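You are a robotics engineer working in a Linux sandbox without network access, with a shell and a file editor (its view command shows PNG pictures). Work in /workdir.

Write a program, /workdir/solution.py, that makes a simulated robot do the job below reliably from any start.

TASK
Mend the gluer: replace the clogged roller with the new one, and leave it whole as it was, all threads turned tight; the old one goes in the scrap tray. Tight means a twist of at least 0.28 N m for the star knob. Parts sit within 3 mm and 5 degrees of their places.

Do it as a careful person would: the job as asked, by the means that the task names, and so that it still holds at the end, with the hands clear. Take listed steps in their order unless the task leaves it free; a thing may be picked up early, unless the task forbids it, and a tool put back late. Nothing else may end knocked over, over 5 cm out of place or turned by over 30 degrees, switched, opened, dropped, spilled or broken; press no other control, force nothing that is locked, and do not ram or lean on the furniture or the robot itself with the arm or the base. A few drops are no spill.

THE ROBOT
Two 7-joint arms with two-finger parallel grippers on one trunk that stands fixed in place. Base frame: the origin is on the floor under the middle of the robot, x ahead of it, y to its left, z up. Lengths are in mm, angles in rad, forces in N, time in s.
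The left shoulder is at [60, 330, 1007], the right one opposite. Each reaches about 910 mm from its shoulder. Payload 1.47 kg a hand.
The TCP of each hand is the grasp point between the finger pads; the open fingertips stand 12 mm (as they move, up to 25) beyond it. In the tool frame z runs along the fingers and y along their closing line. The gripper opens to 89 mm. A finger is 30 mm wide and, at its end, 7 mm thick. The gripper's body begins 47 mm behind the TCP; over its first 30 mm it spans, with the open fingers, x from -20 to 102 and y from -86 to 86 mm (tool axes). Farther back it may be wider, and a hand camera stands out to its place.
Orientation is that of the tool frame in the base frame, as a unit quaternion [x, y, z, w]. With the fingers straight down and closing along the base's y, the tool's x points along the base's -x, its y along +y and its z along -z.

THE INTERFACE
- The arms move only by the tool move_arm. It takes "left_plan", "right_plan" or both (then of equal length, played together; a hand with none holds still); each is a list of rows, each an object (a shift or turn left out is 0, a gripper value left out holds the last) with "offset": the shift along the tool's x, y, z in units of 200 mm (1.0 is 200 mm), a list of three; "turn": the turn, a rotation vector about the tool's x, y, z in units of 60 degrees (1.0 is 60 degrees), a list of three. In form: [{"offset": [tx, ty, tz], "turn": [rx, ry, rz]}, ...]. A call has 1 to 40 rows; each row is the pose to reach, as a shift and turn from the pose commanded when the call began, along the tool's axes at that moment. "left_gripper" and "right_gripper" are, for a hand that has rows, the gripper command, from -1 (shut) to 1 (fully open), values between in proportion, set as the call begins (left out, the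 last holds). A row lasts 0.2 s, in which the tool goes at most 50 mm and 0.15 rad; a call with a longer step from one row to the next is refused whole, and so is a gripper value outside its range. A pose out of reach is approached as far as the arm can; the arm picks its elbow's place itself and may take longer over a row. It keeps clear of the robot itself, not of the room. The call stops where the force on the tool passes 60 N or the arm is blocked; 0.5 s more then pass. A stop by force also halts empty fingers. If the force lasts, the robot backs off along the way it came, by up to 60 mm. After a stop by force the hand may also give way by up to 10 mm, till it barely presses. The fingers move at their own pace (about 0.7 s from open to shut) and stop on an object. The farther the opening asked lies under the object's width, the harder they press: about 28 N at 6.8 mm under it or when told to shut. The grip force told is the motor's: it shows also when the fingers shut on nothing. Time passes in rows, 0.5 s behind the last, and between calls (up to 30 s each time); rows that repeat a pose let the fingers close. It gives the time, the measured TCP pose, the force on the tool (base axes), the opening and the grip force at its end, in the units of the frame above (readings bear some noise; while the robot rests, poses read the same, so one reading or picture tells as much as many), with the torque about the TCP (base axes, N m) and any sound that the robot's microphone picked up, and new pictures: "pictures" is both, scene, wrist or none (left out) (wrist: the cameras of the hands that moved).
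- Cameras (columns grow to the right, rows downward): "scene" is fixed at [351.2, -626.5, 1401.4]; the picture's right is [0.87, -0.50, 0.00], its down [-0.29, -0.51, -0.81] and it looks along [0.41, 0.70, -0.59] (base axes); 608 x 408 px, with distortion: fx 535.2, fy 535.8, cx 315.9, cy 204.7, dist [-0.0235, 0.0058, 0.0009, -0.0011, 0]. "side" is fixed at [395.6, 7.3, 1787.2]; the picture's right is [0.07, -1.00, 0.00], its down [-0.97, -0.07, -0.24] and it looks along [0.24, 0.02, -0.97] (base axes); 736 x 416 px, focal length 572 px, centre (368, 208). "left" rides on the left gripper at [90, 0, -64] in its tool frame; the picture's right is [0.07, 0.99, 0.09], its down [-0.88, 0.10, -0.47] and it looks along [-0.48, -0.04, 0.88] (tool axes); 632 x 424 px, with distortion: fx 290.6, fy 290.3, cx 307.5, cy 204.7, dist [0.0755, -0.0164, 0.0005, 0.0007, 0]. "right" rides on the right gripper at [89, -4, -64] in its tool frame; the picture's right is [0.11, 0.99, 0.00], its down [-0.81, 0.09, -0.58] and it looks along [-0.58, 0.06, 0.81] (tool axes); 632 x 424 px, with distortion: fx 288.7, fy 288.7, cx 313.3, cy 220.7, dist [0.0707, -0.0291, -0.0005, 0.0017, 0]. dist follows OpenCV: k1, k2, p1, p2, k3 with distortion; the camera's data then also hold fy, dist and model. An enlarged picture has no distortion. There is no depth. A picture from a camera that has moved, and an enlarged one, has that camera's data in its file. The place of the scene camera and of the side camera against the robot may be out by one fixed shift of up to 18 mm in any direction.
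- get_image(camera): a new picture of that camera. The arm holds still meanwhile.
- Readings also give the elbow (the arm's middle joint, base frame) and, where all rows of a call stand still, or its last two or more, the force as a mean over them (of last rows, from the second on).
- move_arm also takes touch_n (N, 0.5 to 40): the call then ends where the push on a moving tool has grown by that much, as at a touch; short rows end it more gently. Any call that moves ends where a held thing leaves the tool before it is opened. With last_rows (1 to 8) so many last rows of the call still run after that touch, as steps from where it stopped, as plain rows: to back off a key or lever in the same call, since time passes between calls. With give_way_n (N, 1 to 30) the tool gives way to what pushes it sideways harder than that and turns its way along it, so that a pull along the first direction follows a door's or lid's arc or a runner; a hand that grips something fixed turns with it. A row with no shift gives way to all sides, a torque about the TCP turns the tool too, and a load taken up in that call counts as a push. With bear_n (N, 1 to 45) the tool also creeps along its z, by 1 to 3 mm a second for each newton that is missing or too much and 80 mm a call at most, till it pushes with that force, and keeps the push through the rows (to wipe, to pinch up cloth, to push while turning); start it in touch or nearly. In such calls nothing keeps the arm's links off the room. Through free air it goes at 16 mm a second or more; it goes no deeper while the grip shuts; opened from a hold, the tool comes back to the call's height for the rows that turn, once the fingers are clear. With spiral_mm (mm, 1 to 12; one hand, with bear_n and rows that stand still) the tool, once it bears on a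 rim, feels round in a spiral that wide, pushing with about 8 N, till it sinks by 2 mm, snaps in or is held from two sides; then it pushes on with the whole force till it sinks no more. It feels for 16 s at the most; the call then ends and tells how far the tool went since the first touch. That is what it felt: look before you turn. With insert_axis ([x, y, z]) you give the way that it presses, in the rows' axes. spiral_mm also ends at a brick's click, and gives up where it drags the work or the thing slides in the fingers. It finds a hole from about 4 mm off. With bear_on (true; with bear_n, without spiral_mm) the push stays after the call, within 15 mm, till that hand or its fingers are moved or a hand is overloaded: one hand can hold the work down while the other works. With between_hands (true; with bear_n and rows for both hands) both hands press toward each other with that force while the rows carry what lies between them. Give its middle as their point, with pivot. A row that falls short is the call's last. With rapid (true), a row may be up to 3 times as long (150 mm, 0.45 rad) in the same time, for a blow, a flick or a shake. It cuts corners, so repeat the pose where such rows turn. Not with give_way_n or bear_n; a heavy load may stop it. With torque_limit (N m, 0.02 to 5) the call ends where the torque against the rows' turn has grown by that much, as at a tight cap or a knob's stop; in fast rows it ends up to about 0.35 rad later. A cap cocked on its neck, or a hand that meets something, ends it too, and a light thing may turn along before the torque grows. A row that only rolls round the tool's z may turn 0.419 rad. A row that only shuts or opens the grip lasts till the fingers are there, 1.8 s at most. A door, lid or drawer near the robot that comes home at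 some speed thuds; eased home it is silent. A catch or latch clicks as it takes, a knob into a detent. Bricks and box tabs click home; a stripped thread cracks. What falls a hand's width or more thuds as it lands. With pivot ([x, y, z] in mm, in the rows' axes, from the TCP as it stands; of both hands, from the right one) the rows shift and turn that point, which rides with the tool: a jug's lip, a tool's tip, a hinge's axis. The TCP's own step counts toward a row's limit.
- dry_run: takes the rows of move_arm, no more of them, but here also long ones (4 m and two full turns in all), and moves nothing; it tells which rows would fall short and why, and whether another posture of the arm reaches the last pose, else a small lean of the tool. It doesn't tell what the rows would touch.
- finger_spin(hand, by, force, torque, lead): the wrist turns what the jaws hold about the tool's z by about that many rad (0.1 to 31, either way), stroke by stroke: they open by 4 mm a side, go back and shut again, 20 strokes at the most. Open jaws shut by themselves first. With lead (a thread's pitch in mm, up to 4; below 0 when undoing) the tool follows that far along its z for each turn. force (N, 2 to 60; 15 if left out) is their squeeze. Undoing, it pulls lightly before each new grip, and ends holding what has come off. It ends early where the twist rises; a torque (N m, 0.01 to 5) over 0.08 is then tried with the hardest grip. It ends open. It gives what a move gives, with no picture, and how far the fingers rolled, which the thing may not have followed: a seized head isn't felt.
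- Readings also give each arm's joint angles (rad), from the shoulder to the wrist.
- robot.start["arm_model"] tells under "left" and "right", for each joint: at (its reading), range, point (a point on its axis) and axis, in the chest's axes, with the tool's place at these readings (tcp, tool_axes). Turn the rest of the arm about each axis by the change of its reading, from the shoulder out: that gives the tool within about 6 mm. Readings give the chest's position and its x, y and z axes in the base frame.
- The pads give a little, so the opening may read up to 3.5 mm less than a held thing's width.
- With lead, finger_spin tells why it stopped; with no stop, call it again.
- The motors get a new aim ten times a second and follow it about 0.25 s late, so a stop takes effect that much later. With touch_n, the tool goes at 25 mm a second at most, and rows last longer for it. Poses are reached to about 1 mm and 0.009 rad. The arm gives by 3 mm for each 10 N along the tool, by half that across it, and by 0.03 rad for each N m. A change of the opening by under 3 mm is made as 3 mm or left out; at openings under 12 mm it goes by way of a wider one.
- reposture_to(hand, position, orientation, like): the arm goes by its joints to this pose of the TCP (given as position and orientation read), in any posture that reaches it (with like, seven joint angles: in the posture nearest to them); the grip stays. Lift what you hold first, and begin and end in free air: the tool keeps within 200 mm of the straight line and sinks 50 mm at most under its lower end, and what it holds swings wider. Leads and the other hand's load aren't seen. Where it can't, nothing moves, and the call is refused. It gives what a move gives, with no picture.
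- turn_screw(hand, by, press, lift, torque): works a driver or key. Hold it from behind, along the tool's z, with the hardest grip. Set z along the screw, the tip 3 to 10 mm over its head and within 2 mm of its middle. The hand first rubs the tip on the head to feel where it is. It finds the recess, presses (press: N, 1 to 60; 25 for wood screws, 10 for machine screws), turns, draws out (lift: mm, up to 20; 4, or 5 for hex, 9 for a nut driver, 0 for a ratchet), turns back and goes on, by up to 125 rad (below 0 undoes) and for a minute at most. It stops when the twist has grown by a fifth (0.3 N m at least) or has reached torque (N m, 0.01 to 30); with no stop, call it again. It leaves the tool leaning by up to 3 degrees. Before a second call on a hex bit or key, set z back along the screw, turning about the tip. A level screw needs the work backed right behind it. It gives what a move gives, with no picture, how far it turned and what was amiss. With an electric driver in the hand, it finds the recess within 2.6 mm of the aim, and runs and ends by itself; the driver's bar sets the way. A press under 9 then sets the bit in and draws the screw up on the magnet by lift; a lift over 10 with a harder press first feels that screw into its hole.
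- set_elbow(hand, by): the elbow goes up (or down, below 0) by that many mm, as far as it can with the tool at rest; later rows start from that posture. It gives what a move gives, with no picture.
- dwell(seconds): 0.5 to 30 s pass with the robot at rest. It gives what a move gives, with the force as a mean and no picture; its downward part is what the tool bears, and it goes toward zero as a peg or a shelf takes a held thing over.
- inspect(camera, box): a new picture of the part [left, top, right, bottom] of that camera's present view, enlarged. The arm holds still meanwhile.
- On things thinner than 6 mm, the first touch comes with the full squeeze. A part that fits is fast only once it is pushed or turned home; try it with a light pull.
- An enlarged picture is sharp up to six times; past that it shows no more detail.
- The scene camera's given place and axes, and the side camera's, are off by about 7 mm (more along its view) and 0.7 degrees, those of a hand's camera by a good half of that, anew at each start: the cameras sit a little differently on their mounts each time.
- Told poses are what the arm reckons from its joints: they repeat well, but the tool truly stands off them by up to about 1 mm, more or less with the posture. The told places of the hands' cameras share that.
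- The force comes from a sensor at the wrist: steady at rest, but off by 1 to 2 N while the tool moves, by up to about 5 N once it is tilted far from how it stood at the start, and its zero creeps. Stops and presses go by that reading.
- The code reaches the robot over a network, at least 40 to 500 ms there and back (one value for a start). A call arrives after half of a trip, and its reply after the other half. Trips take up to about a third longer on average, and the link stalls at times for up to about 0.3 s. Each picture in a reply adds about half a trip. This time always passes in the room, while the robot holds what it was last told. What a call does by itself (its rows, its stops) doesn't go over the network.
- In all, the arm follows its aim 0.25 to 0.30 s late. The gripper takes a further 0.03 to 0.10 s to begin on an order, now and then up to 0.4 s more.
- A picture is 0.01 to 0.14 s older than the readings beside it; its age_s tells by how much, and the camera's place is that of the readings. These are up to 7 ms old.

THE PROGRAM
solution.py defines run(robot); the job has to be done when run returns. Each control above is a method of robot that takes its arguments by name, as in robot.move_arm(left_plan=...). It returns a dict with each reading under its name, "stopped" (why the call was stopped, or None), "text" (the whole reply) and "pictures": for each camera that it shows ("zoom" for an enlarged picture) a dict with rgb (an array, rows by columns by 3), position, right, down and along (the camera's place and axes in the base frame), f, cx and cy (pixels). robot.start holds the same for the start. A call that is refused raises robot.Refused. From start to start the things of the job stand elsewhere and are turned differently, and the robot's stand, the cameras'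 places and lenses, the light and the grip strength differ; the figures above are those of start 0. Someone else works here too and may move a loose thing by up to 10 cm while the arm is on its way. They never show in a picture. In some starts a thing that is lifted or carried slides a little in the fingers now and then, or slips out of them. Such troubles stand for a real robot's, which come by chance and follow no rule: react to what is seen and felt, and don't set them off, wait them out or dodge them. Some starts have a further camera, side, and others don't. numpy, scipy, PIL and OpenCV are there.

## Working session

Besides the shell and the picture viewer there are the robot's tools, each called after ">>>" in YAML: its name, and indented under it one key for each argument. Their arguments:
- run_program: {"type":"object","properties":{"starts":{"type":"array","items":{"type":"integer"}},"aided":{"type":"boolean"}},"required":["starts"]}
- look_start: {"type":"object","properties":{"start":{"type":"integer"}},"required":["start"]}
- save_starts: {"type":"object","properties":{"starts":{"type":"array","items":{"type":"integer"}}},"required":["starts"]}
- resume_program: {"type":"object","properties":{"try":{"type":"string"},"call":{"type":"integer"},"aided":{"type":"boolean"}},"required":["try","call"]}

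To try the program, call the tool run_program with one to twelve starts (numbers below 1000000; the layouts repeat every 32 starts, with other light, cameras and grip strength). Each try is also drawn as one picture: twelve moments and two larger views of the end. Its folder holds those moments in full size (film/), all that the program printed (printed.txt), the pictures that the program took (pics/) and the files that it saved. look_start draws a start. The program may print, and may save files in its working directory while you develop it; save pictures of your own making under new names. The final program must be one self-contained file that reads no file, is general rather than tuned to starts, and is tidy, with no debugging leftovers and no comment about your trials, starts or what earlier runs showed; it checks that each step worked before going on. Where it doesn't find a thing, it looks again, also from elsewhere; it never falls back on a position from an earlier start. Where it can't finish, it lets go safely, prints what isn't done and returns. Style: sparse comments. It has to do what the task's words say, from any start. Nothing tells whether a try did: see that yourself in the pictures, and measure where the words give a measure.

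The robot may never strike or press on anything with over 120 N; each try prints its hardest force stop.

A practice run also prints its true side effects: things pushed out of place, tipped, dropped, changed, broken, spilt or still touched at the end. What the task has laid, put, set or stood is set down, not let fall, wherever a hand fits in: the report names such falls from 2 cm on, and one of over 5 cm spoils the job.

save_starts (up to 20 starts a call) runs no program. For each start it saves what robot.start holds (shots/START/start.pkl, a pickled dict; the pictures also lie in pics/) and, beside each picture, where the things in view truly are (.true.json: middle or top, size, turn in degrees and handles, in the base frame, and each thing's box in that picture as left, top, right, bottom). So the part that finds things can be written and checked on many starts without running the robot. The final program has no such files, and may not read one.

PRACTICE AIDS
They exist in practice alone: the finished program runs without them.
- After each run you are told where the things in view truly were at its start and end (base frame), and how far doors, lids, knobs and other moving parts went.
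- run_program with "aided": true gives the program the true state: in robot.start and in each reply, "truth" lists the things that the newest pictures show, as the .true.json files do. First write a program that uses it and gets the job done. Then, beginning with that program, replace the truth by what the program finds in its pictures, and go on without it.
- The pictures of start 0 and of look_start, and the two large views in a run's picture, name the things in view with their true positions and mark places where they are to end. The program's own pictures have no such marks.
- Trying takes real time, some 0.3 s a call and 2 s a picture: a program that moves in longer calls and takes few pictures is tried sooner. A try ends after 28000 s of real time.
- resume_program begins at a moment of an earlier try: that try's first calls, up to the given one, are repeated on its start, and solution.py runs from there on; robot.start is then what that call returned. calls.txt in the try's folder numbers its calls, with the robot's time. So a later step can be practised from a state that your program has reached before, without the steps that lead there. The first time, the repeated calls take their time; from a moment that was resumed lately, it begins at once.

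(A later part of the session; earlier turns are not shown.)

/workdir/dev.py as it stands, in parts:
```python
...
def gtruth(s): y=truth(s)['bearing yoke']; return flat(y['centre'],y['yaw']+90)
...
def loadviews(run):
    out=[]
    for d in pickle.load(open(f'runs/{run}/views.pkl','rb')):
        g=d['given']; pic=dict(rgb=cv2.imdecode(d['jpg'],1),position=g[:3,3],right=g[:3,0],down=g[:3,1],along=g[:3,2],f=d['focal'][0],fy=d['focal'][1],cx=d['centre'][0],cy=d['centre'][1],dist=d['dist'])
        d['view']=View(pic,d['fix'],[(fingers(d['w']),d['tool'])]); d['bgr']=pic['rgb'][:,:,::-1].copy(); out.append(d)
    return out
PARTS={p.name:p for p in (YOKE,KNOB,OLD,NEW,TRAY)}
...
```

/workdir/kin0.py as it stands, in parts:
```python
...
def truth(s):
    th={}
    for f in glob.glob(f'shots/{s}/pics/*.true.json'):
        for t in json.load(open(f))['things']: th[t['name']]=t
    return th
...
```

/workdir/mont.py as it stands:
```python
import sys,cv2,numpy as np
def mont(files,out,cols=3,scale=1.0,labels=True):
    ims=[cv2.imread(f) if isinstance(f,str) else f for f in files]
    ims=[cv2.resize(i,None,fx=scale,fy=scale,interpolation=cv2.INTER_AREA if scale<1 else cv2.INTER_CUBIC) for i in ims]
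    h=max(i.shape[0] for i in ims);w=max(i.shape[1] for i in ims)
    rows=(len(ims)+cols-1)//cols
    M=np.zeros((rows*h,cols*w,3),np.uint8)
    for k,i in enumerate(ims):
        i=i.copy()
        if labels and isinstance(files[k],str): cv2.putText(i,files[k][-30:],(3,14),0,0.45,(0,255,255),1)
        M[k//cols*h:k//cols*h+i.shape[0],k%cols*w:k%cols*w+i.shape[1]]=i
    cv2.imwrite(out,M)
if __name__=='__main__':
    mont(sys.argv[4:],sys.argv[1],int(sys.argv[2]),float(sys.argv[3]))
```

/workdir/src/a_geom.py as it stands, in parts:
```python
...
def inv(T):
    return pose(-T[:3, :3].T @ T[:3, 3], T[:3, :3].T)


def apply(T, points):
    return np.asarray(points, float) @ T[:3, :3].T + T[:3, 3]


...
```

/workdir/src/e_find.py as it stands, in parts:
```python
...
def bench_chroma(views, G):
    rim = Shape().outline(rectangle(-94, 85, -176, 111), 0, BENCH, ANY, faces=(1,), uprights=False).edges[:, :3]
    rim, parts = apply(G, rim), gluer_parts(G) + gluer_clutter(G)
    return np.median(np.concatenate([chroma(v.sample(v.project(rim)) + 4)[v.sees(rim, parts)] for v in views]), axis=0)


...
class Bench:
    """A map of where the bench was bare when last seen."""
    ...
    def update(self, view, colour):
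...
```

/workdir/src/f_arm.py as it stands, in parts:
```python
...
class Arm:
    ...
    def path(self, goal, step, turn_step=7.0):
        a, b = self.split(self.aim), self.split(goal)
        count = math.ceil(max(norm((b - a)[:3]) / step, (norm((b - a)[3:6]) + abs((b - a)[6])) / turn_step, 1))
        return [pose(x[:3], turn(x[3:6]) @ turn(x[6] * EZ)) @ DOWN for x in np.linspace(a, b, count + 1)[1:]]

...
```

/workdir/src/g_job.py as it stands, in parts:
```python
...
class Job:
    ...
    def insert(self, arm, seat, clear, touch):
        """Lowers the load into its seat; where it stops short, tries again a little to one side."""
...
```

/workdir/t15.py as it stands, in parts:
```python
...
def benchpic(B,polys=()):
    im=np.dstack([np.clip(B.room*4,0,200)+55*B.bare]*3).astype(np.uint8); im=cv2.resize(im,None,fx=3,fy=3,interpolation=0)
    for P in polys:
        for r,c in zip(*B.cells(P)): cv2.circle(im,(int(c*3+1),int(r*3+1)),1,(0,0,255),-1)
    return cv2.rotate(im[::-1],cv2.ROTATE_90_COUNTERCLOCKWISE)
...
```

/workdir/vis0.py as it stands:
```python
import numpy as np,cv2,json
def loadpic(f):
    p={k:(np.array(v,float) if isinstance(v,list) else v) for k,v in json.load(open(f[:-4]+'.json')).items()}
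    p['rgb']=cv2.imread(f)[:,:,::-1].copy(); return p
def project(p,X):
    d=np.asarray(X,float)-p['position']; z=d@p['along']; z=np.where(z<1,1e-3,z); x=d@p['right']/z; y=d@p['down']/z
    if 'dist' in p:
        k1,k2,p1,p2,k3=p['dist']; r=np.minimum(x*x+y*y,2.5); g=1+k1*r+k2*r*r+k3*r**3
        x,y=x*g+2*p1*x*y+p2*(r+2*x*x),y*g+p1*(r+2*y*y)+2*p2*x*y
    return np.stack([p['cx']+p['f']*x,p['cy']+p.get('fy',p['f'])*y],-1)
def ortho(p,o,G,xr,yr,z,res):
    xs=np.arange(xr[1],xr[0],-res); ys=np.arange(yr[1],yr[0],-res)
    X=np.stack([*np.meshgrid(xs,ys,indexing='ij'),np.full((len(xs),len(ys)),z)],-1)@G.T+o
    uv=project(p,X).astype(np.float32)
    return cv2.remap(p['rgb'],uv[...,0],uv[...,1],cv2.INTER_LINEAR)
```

```bash
cd /workdir; for s in 4 9; do ./L 021_start$s 'rise<unscrew' | grep -v 'scan<' | head -12 | cut -c1-170; done; ./L 021_start4 'rise<unscrew' | grep -v 'scan<' | tail -12 | cut -c1-170;  rm v/a.png; python3 t15.py 021_start4 021_start9 021_start3 021_start13 021_start17 021_start25
```

```text
134 359.8 l rise<unscrew<knob_off [42. -0.5 90.3] r240 l0 s565 w 39.3 f [0.2 -0.4 -0.4] tq 0.08 0.03 0.00
 >> place knob (array([124.6, 149.6, -75.5]), np.float32(35.968998)) cpu 0.1
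135 365.4 l travel<park<knob_off [111.1 124.3 84.7] r65 l0 s599 w 39.3 f [0. -0.2 -0.4] tq 0.03 0.00 0.00
136 367.2 l travel<park<knob_off [125.5 149.6 83.7] r30 l0 s610 w 39.3 f [-0.5 -0.3 -0.2] tq 0.06 -0.08 -0.01
137 368.2 l look<inspect_hold<park [125.6 150. 84.2] r30 l0 s611 w 39.3 f [-0.1 -0.5 -0.4] tq 0.09 -0.03 0.00
 >> inspect_hold knob True hold [3.5 0.6 22.2] at [724.1 337.2 880.8] yaw -149.6 tilt 0.7 ERR [-2.9 -0.8 4.8] 0.4 (tilt 1 age 0) [0.61] cpu 0.1
138 370.1 l set_down<park<knob_off [128.5 151.4 -9.1] r29 l1 s599 w 39.3 f [0. 0.1 -0.6] tq -0.01 0.01 0.00
139 373.0 l lower<set_down<park [129.5 150.8 -41.5] r29 l1 s600 w 39.3 f [-0.2 -0.4 0.8] tq 0.08 -0.01 0.00 TOUCH
140 374.6 l rise<set_down<park [128. 150.3 2.2] r29 l1 s602 w 39.3 f [-0.2 -0.7 -1.] tq 0.11 -0.02 -0.01
 >> place knob (array([-70.3, 166.5, -75.5]), np.float32(20.0)) cpu 0.1
141 376.2 l travel<park<knob_off [128.7 150.2 85.9] r29 l1 s616 w 39.3 f [0.2 -0.8 -0.1] tq 0.13 0.03 0.00
142 378.5 l travel<park<knob_off [-67.7 169.4 84.8] r59 l1 s425 w 39.3 f [0.1 -0.3 0.] tq 0.05 0.03 -0.01
121 302.8 r rise<unscrew<knob_off [41.9 -0.5 89.2] r120 l0 s619 w 39.2 f [-0.6 -0.6 -0.9] tq 0.09 -0.10 0.00
 >> place knob (array([-70.6, -258.7, -59.5]), np.float32(35.0)) cpu 0.1
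122 306.2 r travel<park<knob_off [-71.3 -258.4 65.3] r187 l1 s412 w 39.2 f [-0.5 -0.4 -0.7] tq 0.07 -0.07 0.00
123 307.1 r look<inspect_hold<park [-71.2 -258.4 65.1] r187 l1 s412 w 39.2 f [-0.6 -0.4 -0.7] tq 0.08 -0.11 0.00
 >> inspect_hold knob True hold [0.1 -0.1 20.8] at [530.6 -273. 861.5] yaw 0.0 tilt 0.3 ERR [0.6 0. -0.5] 0.0 (tilt 1 age 0) [0.8] cpu 0.1
124 308.3 r set_down<park<knob_off [-70.6 -259.6 6.3] r187 l1 s399 w 39.2 f [-0.7 -0.5 -0.6] tq 0.09 -0.11 0.00
125 310.9 r lower<set_down<park [-70.7 -258.5 -31.9] r187 l1 s395 w 39.2 f [-0.7 -0.7 -0.7] tq 0.13 -0.12 0.01
126 314.6 r lower<set_down<park [-70.3 -258.2 -46.1] r187 l1 s395 w 39.2 f [-0.8 -0.5 -0.5] tq 0.10 -0.13 0.00
127 316.2 r rise<set_down<park [-71.1 -259. -1.4] r186 l1 s398 w 39.2 f [-0.6 -0.4 -0.8] tq 0.07 -0.11 0.01
 >> place knob (array([-56.3, -378.8, -59.5]), np.float32(35.0)) cpu 0.1
128 317.7 r travel<park<knob_off [-71.6 -258.4 65.1] r187 l1 s412 w 39.2 f [-0.8 -0.6 -1.2] tq 0.10 -0.12 0.00
129 319.4 r travel<park<knob_off [-56.6 -379. 34.8] r172 l1 s406 w 39.2 f [-0.7 -0.2 -0.7] tq 0.06 -0.11 0.01
180 448.8 l travel<park<withdraw [84.7 526.8 35.1] r42 l1 s628 w 39.3 f [0.1 -0.1 -0.2] tq 0.01 0.02 -0.01
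181 449.7 l look<inspect_hold<park [84.7 526.7 35.2] r42 l1 s628 w 39.3 f [0. -0.1 -0.4] tq 0.02 -0.01 -0.02
 >> inspect_hold knob True hold [0.7 0.6 31.4] at [642.8 707.2 822.6] yaw -104.9 tilt 0.5 ERR [-0.2 0.2 0.6] 0.1 (tilt 1 age 0) [0.82] cpu 0.1
182 451.0 l set_down<park<withdraw [84.6 525.9 1.9] r42 l1 s626 w 39.3 f [-0.3 -0.4 0.] tq 0.05 -0.05 -0.02
183 453.8 l lower<set_down<park [84.5 525.6 -36.1] r42 l1 s623 w 39.3 f [-0.2 -0.4 1.5] tq 0.06 0.00 -0.01
184 455.2 l lower<set_down<park [84.7 525.8 -36.1] r42 l1 s623 w 39.3 f [0.2 -0.1 1.] tq 0.10 -0.02 -0.01 TOUCH
185 456.8 l rise<set_down<park [84.5 526.2 8.3] r42 l1 s627 w 0.0 f [0.3 -0.1 0.] tq 0.03 0.05 -0.01 stopped in row 4 (left): the held thing left the tool; the commanded 
186 458.6 l release<withdraw [84.6 526.2 8.6] r42 l1 s627 w 55.1 f [0.2 0. 0.1] tq 0.00 0.03 0.00
187 460.3 l travel<retire<withdraw [84.3 525.5 33.5] r42 l1 s629 w 55.1 f [0.2 0. 0.4] tq -0.01 0.02 -0.02
188 462.9 l travel<retire<withdraw [4.2 387.9 139.9] r42 l0 s532 w 55.1 f [0. -0.2 0.2] tq 0.03 0.01 -0.01
189 464.3 r release<withdraw [-119.8 -726.3 139.] r305 l0 s531 w 88.8 f [-0. -0.2 0.1] tq 0.02 0.00 0.00
calls 189 pictures 23 sim 464.3 real 465
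021_start4 [  0. 540. -74.] [ 15. 150. -68.] 0.29201650619506836
021_start9 [ 120. -465.  -74.] [ -75. -270.  -68.] 0.1855318546295166
021_start3 [ 75. 495. -74.] [105. 180. -68.] 0.20547103881835938
021_start13 [-30. 510. -74.] [-75. 330. -68.] 0.18851256370544434
021_start17 [ -15. -525.  -74.] [ -45. -315.  -68.] 0.2135014533996582
021_start25 [-15. 480. -74.] [-45. 180. -68.] 0.23890256881713867
```

View /workdir/v/a.png

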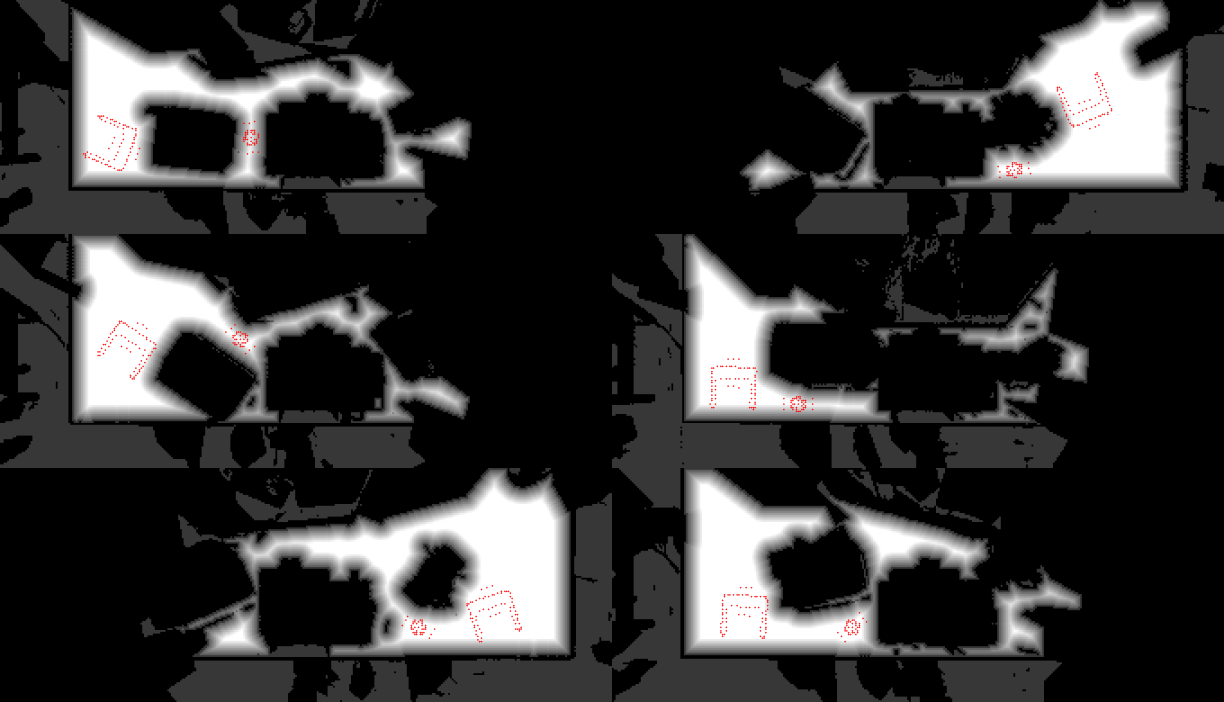

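```bash
cd /workdir && for s in 4 3 13 17 25; do echo == $s; grep -E '>> (inspect_hold|spot)|heard|reach|left the' runs/021_start$s/log.txt | sed -E 's/at \[[^]]*\] //; s/ +/ /g; s/cpu.*//; s/age 0//; s/>> //; s/True //' | cut -c1-150 | awk -v s=$s 's==4 || /inspect|heard|reach|False/'; done
```

```text
== 4
 spot knob yaw 53.9 tilt 0.1 ERR [-0.7 -0.3 1.4] -0.1 (tilt 0 ) [0.76] 
 inspect_hold knob hold [ 1. 0.2 20.9] yaw 46.0 tilt 0.2 ERR [0.8 0.6 0.1] -0.0 (tilt 0 ) [0.79] 
 inspect_hold knob hold [ 3.5 0.6 22.2] yaw -149.6 tilt 0.7 ERR [-2.9 -0.8 4.8] 0.4 (tilt 1 ) [0.61] 
 inspect_hold knob hold [ 1. 0.4 25.6] yaw -119.8 tilt 0.4 ERR [-0.6 0.5 0.7] 0.2 (tilt 1 ) [0.83] 
 inspect_hold knob hold [ 0.9 0.5 26.5] yaw -150.0 tilt 0.2 ERR [-0.4 0.2 0.1] -0.0 (tilt 1 ) [0.77] 
 inspect_hold knob hold [ 0.8 0.3 28.9] yaw -90.0 tilt 0.6 ERR [-0. -0.1 0.2] 0.0 (tilt 1 ) [0.89] 
 inspect_hold knob hold [ 0.9 0.1 28.8] yaw -0.1 tilt 0.3 ERR [ 0.6 -0.2 0.3] -0.1 (tilt 1 ) [0.87] 
 inspect_hold knob hold [ 1. 0.7 28.5] yaw -150.0 tilt 0.7 ERR [-0.1 0.1 0.5] 0.0 (tilt 1 ) [0.8] 
 inspect_hold knob hold [ 0.7 0.6 31.4] yaw -104.9 tilt 0.5 ERR [-0.2 0.2 0.6] 0.1 (tilt 1 ) [0.82] 
185 456.8 l rise<set_down<park [ 84.5 526.2 8.3] r42 l1 s627 q -0.6 1.0 0.0 0.9 -0.0 1.2 -2.4 w 0.0 f [ 0.3 -0.1 0. ] tq 0.03 0.05 -0.01 stopped in ro
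== 3
 inspect_hold knob hold [-0.8 -0.2 19.6] yaw -147.1 tilt 0.4 ERR [ 0.2 -0.1 -0.4] -0.1 (tilt 0 ) [0.82] 
 inspect_hold knob hold [-0.7 -0.3 19.1] yaw 135.4 tilt 1.0 ERR [ 1. -0.4 0.4] 0.4 (tilt 0 ) [0.78] 
 inspect_hold yoke hold [ 1.3 42. 21.2] yaw 4.5 tilt 0.2 ERR [-0.3 -1.1 -0.6] 0.5 (tilt 0 ) [1.0] 
 inspect_hold yoke hold [ 0.7 41.6 22.3] yaw 60.1 tilt 0.3 ERR [ 0.8 0.1 -1. ] 0.1 (tilt 0 ) [0.99] 
 inspect_hold yoke hold [ 1. 42. 21.3] yaw -0.3 tilt 0.6 ERR [-0.1 -0.4 -0.6] 0.7 (tilt 0 ) [1.0] 
 inspect_hold yoke hold [ 0.8 41.6 22.6] yaw 59.8 tilt 0.7 ERR [ 0.4 0.3 -1.6] 0.8 (tilt 1 ) [0.99] 
 inspect_hold yoke hold [ 0.9 41.5 22.3] yaw 89.8 tilt 0.4 ERR [ 0.7 0.4 -0.8] 0.8 (tilt 0 ) [0.97] 
 inspect_hold clogged roller hold [ 0.4 -0.1 12. ] yaw 4.5 tilt 1.5 ERR [ 0.1 -0.4 1.7] 0.5 (tilt 1 ) [0.75] 
 inspect_hold clogged roller hold [ 0.5 -0. 12.5] yaw -30.7 tilt 0.2 ERR [ 0.2 -0.7 1.3] 0.3 (tilt 2 ) [0.78] 
 inspect_hold new roller hold [ 0.1 0.4 15.4] yaw -48.2 tilt 0.5 ERR [-0.2 0.4 -0.8] -0.2 (tilt 15 ) [0.68] 
 inspect_hold new roller hold [-0. 0.3 15.2] yaw 3.0 tilt 0.4 ERR [-0.8 1. -0.8] 0.0 (tilt 15 ) [0.66] 
 inspect_hold yoke hold [ 1.3 41.6 20.8] yaw 88.1 tilt 0.5 ERR [ 1. -0. -0.3] 0.1 (tilt 0 ) [1.0] 
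 inspect_hold yoke hold [ 1.7 42.1 20.7] yaw 4.2 tilt 0.2 ERR [ 0.1 -0.7 -0.7] 0.2 (tilt 0 ) [1.0] 
 inspect_hold knob hold [-0.8 0.3 20.3] yaw 135.2 tilt 1.3 ERR [ 0.4 -0.9 -0.2] 0.2 (tilt 1 ) [0.84] 
 inspect_hold knob hold [-0.3 -0.1 20.3] yaw -87.2 tilt 0.5 ERR [ 0.7 0.5 -0. ] 0.8 (tilt 1 ) [0.77] 
== 13
 inspect_hold knob hold [-0.6 -0.3 20. ] yaw -16.6 tilt 0.7 ERR [-0.8 0.7 -0.1] 0.4 (tilt 0 ) [0.84] 
 inspect_hold knob hold [-0.6 -0.4 19.5] yaw -59.6 tilt 0.1 ERR [-0.6 0.3 -0.3] 0.4 (tilt 1 ) [0.82] 
 inspect_hold yoke hold [ 0.9 41.7 20.8] yaw 2.9 tilt 0.3 ERR [0.3 0. 0. ] 0.9 (tilt 0 ) [0.81] 
 inspect_hold yoke hold [ 1. 41.3 26.9] yaw 105.2 tilt 0.5 ERR [-0.1 0.9 0.2] 1.2 (tilt 1 ) [0.38, 1.0] 
 inspect_hold yoke hold [ 1.1 41.6 26.7] yaw 180.0 tilt 0.2 ERR [-1.2 1.2 -0.5] 1.0 (tilt 0 ) [0.89] 
 inspect_hold clogged roller hold [ 0.2 -0.4 15.3] yaw 2.5 tilt 0.5 ERR [ 0. -0. -0.3] 0.5 (tilt 0 ) [0.72] 
 inspect_hold clogged roller hold [-0.3 -0.5 15.7] yaw 1.6 tilt 0.6 ERR [-0. 0.4 -0.6] 0.6 (tilt 1 ) [0.78] 
 inspect_hold new roller hold [ 0.5 0.2 14.5] yaw 43.6 tilt 1.3 ERR [ 0.1 0.6 -0.4] 0.6 (tilt 15 ) [0.89] 
 inspect_hold new roller hold [ 0.7 0.2 14.1] yaw 1.9 tilt 8.4 ERR [0.3 0.8 0.3] 0.9 (tilt 23 ) [0.83] 
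 inspect_hold yoke hold [ 1.3 41.5 20.3] yaw -179.7 tilt 0.2 ERR [-0.8 0.9 -0.2] 1.3 (tilt 0 ) [0.99] 
 inspect_hold yoke hold [ 1. 41.6 19.9] yaw 2.6 tilt 0.2 ERR [ 0.1 -0.5 0.4] 0.6 (tilt 0 ) [0.92] 
 inspect_hold knob hold [-0.4 -0.6 19.7] yaw -59.5 tilt 0.6 ERR [-1.5 0. -0.5] 0.5 (tilt 0 ) [0.84] 
 inspect_hold knob hold [-0.1 -0.5 19.9] yaw -136.9 tilt 0.4 ERR [-0.5 1.3 -0.3] 1.1 (tilt 0 ) [0.82] 
== 17
 inspect_hold knob hold [-0.7 0.2 19.8] yaw 22.7 tilt 0.6 ERR [ 1.2 0.3 -1.3] -0.3 (tilt 0 ) [0.78] 
 inspect_hold knob hold [-1.1 -0.1 19.8] yaw 44.8 tilt 0.5 ERR [ 0. 0. -1.2] -0.2 (tilt 1 ) [0.82] 
 inspect_hold yoke hold [ 0.3 -42. 22.6] yaw -3.0 tilt 0.2 ERR [ 0.9 0.1 -1. ] 0.0 (tilt 0 ) [0.99] 
 inspect_hold yoke hold [ 0.8 -42. 22.9] yaw -15.3 tilt 0.8 ERR [ 0.7 0.2 -1. ] -0.3 (tilt 0 ) [1.0] 
 inspect_hold clogged roller hold [ 0.3 -0.2 13.7] yaw -2.1 tilt 0.2 ERR [-0.5 -0.2 -0. ] -0.1 (tilt 0 ) [0.71] 
 inspect_hold clogged roller hold [ 0.1 -0.1 14.2] yaw 21.5 tilt 1.9 ERR [-0.4 -0.9 -0.4] 0.5 (tilt 2 ) [0.74] 
 inspect_hold new roller hold [ 0. 0.2 15.5] yaw -84.5 tilt 0.1 ERR [ 0.1 -0.9 -2.6] -0.5 (tilt 15 ) [0.87] 
 inspect_hold new roller hold [ 0.3 0. 15.5] yaw -2.9 tilt 0.6 ERR [ 0.5 -0.8 -2.3] -0.9 (tilt 15 ) [0.84] 
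 inspect_hold yoke hold [ 1. -41.7 21.7] yaw -15.6 tilt 0.4 ERR [ 0.6 0.3 -1.4] -0.6 (tilt 0 ) [1.0] 
 inspect_hold yoke hold [ 1. -41.9 21.8] yaw -2.5 tilt 0.6 ERR [ 0.3 0.3 -2.2] -0.5 (tilt 0 ) [1.0] 
 inspect_hold knob hold [-0.9 0. 20. ] yaw 44.5 tilt 0.2 ERR [-0. -0.2 -0.7] -0.5 (tilt 0 ) [0.82] 
 inspect_hold knob hold [-0.5 -0. 20.1] yaw 22.6 tilt 0.2 ERR [ 0.8 0.9 -1.1] -0.4 (tilt 0 ) [0.8] 
== 25
 inspect_hold knob hold [ 0.4 0.2 20.5] yaw -134.2 tilt 1.1 ERR [ 0.6 -0.3 -0.1] -0.2 (tilt 0 ) [0.81] 
 inspect_hold knob hold [ 0.6 0.2 20.4] yaw -89.7 tilt 0.9 ERR [0.6 0.3 0.4] 0.3 (tilt 1 ) [0.81] 
 inspect_hold yoke hold [ 0.5 42.7 19. ] yaw 4.8 tilt 0.6 ERR [ 0.2 -0.8 0.4] 0.8 (tilt 0 ) [0.97] 
 inspect_hold yoke hold [ 1.7 42.6 20.9] yaw 15.6 tilt 2.8 ERR [-0.1 -1.7 5.8] 0.6 (tilt 1 ) [0.85] 
 inspect_hold clogged roller hold [ 0.6 0.2 11.9] yaw 4.4 tilt 1.5 ERR [ 0.6 -0.6 2.3] 0.4 (tilt 0 ) [0.78] 
 inspect_hold clogged roller hold [ 0.1 0.3 12.3] yaw 16.6 tilt 0.9 ERR [-0.2 -0.2 1.3] 0.6 (tilt 1 ) [0.81] 
 inspect_hold new roller hold [-0.5 0.2 15. ] yaw 138.1 tilt 0.7 ERR [-0.4 -0.9 -1. ] 0.1 (tilt 15 ) [0.9] 
 inspect_hold new roller hold [-0.3 0. 15. ] yaw 150.0 tilt 5.5 ERR [-0.3 -0.6 -0.7] 0.0 (tilt 21 ) [0.93] 
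 inspect_hold new roller hold [ 0. 0.1 14.1] yaw 150.1 tilt 1.4 ERR [ 0.3 0.9 -0. ] 0.1 (tilt 15 ) [0.86] 
 inspect_hold new roller hold [ 0.6 0.1 13.7] yaw 3.7 tilt 12.0 ERR [ 0.2 -0.4 -0. ] 0.7 (tilt 27 ) [0.85] 
 inspect_hold yoke hold [ 0.2 -41.9 18.3] yaw 15.5 tilt 0.6 ERR [ 0.8 -0.8 1. ] 0.5 (tilt 0 ) [0.96] 
 inspect_hold yoke hold [ 0.2 -41.4 19.2] yaw 4.6 tilt 0.5 ERR [ 1.2 -0.6 -0.4] 0.6 (tilt 0 ) [0.97] 
 inspect_hold knob hold [ 0.8 0.2 20.3] yaw -89.3 tilt 0.9 ERR [0.4 0.7 0. ] -0.3 (tilt 0 ) [0.79] 
 inspect_hold knob hold [ 0.6 0.2 20.1] yaw -133.6 tilt 0.3 ERR [ 0.2 -0.4 0.5] 0.4 (tilt 1 ) [0.83] 
```

```bash
cd /workdir && grep -E '>> place' runs/021_start{3,13}/log.txt | cut -c1-150; cat > t16.py <<'E'
from t15 import *
run=sys.argv[1]; V=loadviews(run); P=[d for d in V if 'scan<prep' in d['who']][-1]; G=P['G']; side=P['side']
cal=[d['view'] for d in V if d['side']==side and 'calibrate' in d['who']]
for v in cal: v.fix=P['fix']
col=bench_chroma(cal,G); B=Bench(G); ims=[]
for d in V:
    if d['side']!=side or 'find_gluer' in d['who']: continue
    v=d['view']
    if d['load']: v.masks.append((PARTS[d['load']].envelope,d['poses'][d['load']]))
    B.update(v,col)
    if 'park' in d['who'] and d['load']=='yoke' and len(ims)<4: ims+=[d['bgr'],benchpic(B)[:,:632]]
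mont(ims,'v/a.png',2,0.9)
E
python3 t16.py 021_start3
```

```text
runs/021_start3/log.txt:      >> place yoke (array([ 64.1, 494.8, -80.7]), np.float32(37.9535)) cpu 0.1
runs/021_start3/log.txt:      >> place knob (array([ 89.7, 164.4, -74.7]), np.float32(25.0)) cpu 0.1
runs/021_start3/log.txt:      >> place yoke (array([123.7, 464. , -80.7]), np.float32(42.0)) cpu 0.1
runs/021_start3/log.txt:      >> place yoke (array([-25.3, 541. , -80.7]), np.float32(35.0)) cpu 0.1
runs/021_start3/log.txt:      >> place yoke (array([123.7, 464. , -80.7]), np.float32(42.0)) cpu 0.1
runs/021_start3/log.txt:      >> place yoke (array([ 79.7, 539.6, -80.7]), np.float32(35.0)) cpu 0.1
runs/021_start13/log.txt:      >> place yoke (array([ -9.7, 476.1, -75.9]), np.float32(35.0)) cpu 0.1
runs/021_start13/log.txt:      >> place knob (array([-71.6, 326.8, -69.9]), np.float32(30.984499)) cpu 0.1
runs/021_start13/log.txt:      >> place yoke (array([ -9.5, 491.1, -75.9]), np.float32(40.0)) cpu 0.1
runs/021_start13/log.txt:      >> place yoke (array([ 65.7, 505.1, -75.9]), np.float32(35.0)) cpu 0.1
```

View /workdir/v/a.png

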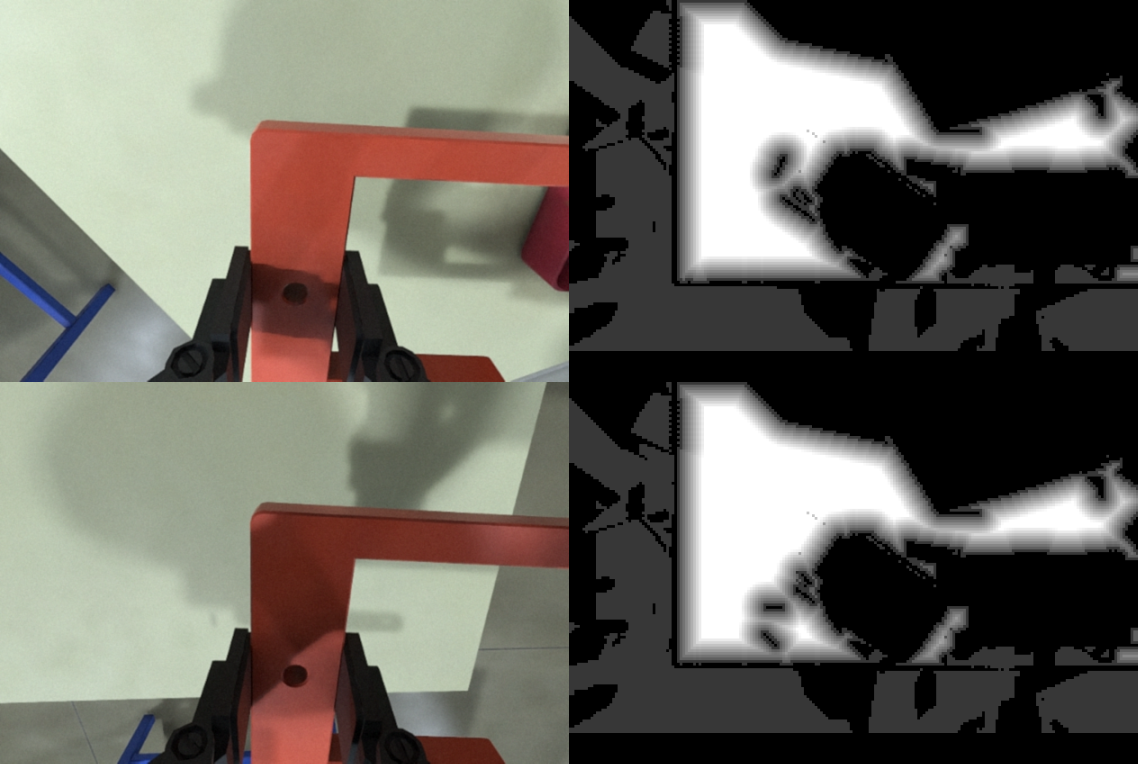

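```bash
cd /workdir && ls runs/021_start4/film/ && python3 -c "
import cv2
im=cv2.imread('runs/021_start4/film.png'); cv2.imwrite('v/a.png',im[600:])"
```

```text
00_0s.png
01_24s.png
02_51s.png
03_72s.png
04_94s.png
05_122s.png
06_157s.png
07_200s.png
08_258s.png
09_302s.png
10_380s.png
11_464s.png
```

View /workdir/v/a.png

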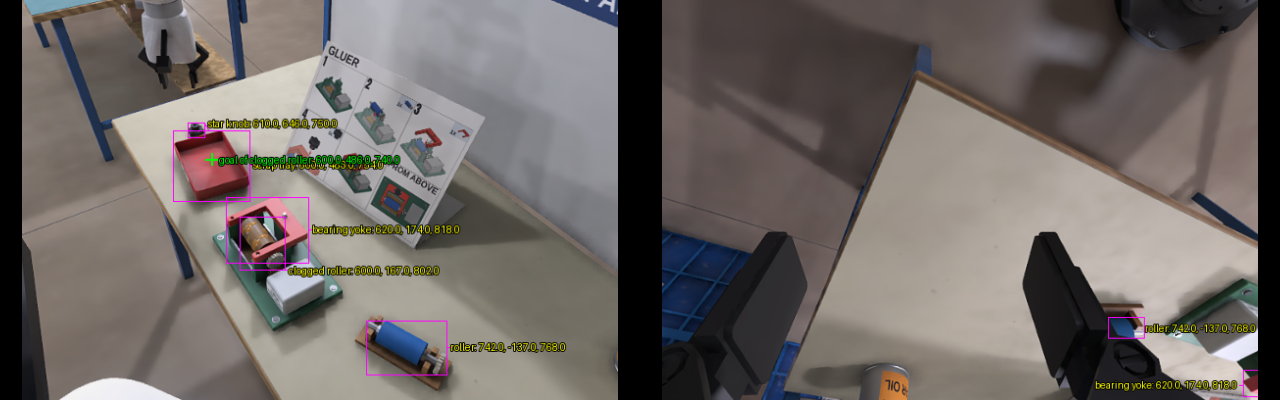

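```bash
cd /workdir && python3 -c "
import cv2
im=cv2.imread('runs/021_start4/film/11_464s.png'); print(im.shape); cv2.imwrite('v/a.png',cv2.resize(im[110:160,150:210],None,fx=8,fy=8,interpolation=cv2.INTER_CUBIC))"; grep -E '^18[3-5]' runs/021_start4/log.txt | cut -c130-; python3 - <<'E'
import json,glob,collections,sys
sys.path.insert(0,'/workdir')
from dev import *
for s in range(32):
    T=truth(s); G=gtruth(s)
    o=[(n,apply(inv(G),t.get('centre',t.get('top'))).round(),t.get('size')) for n,t in T.items() if n not in ('roller','bearing yoke','star knob','clogged roller','cem scrap','scrap tray','roller cradle','leaflet')]
    if o: print(s,o)
E
```

```text
(400, 640, 3)
 -0.4  1.5] tq 0.06 0.00 -0.01
 -0.1  1. ] tq 0.10 -0.02 -0.01 stopped in row 4 (left): touch was asked; the commanded pose now lies on the row's line, as far along as the tool got
-0.1  0. ] tq 0.03 0.05 -0.01 stopped in row 4 (left): the held thing left the tool; the commanded pose is now the measured one
```

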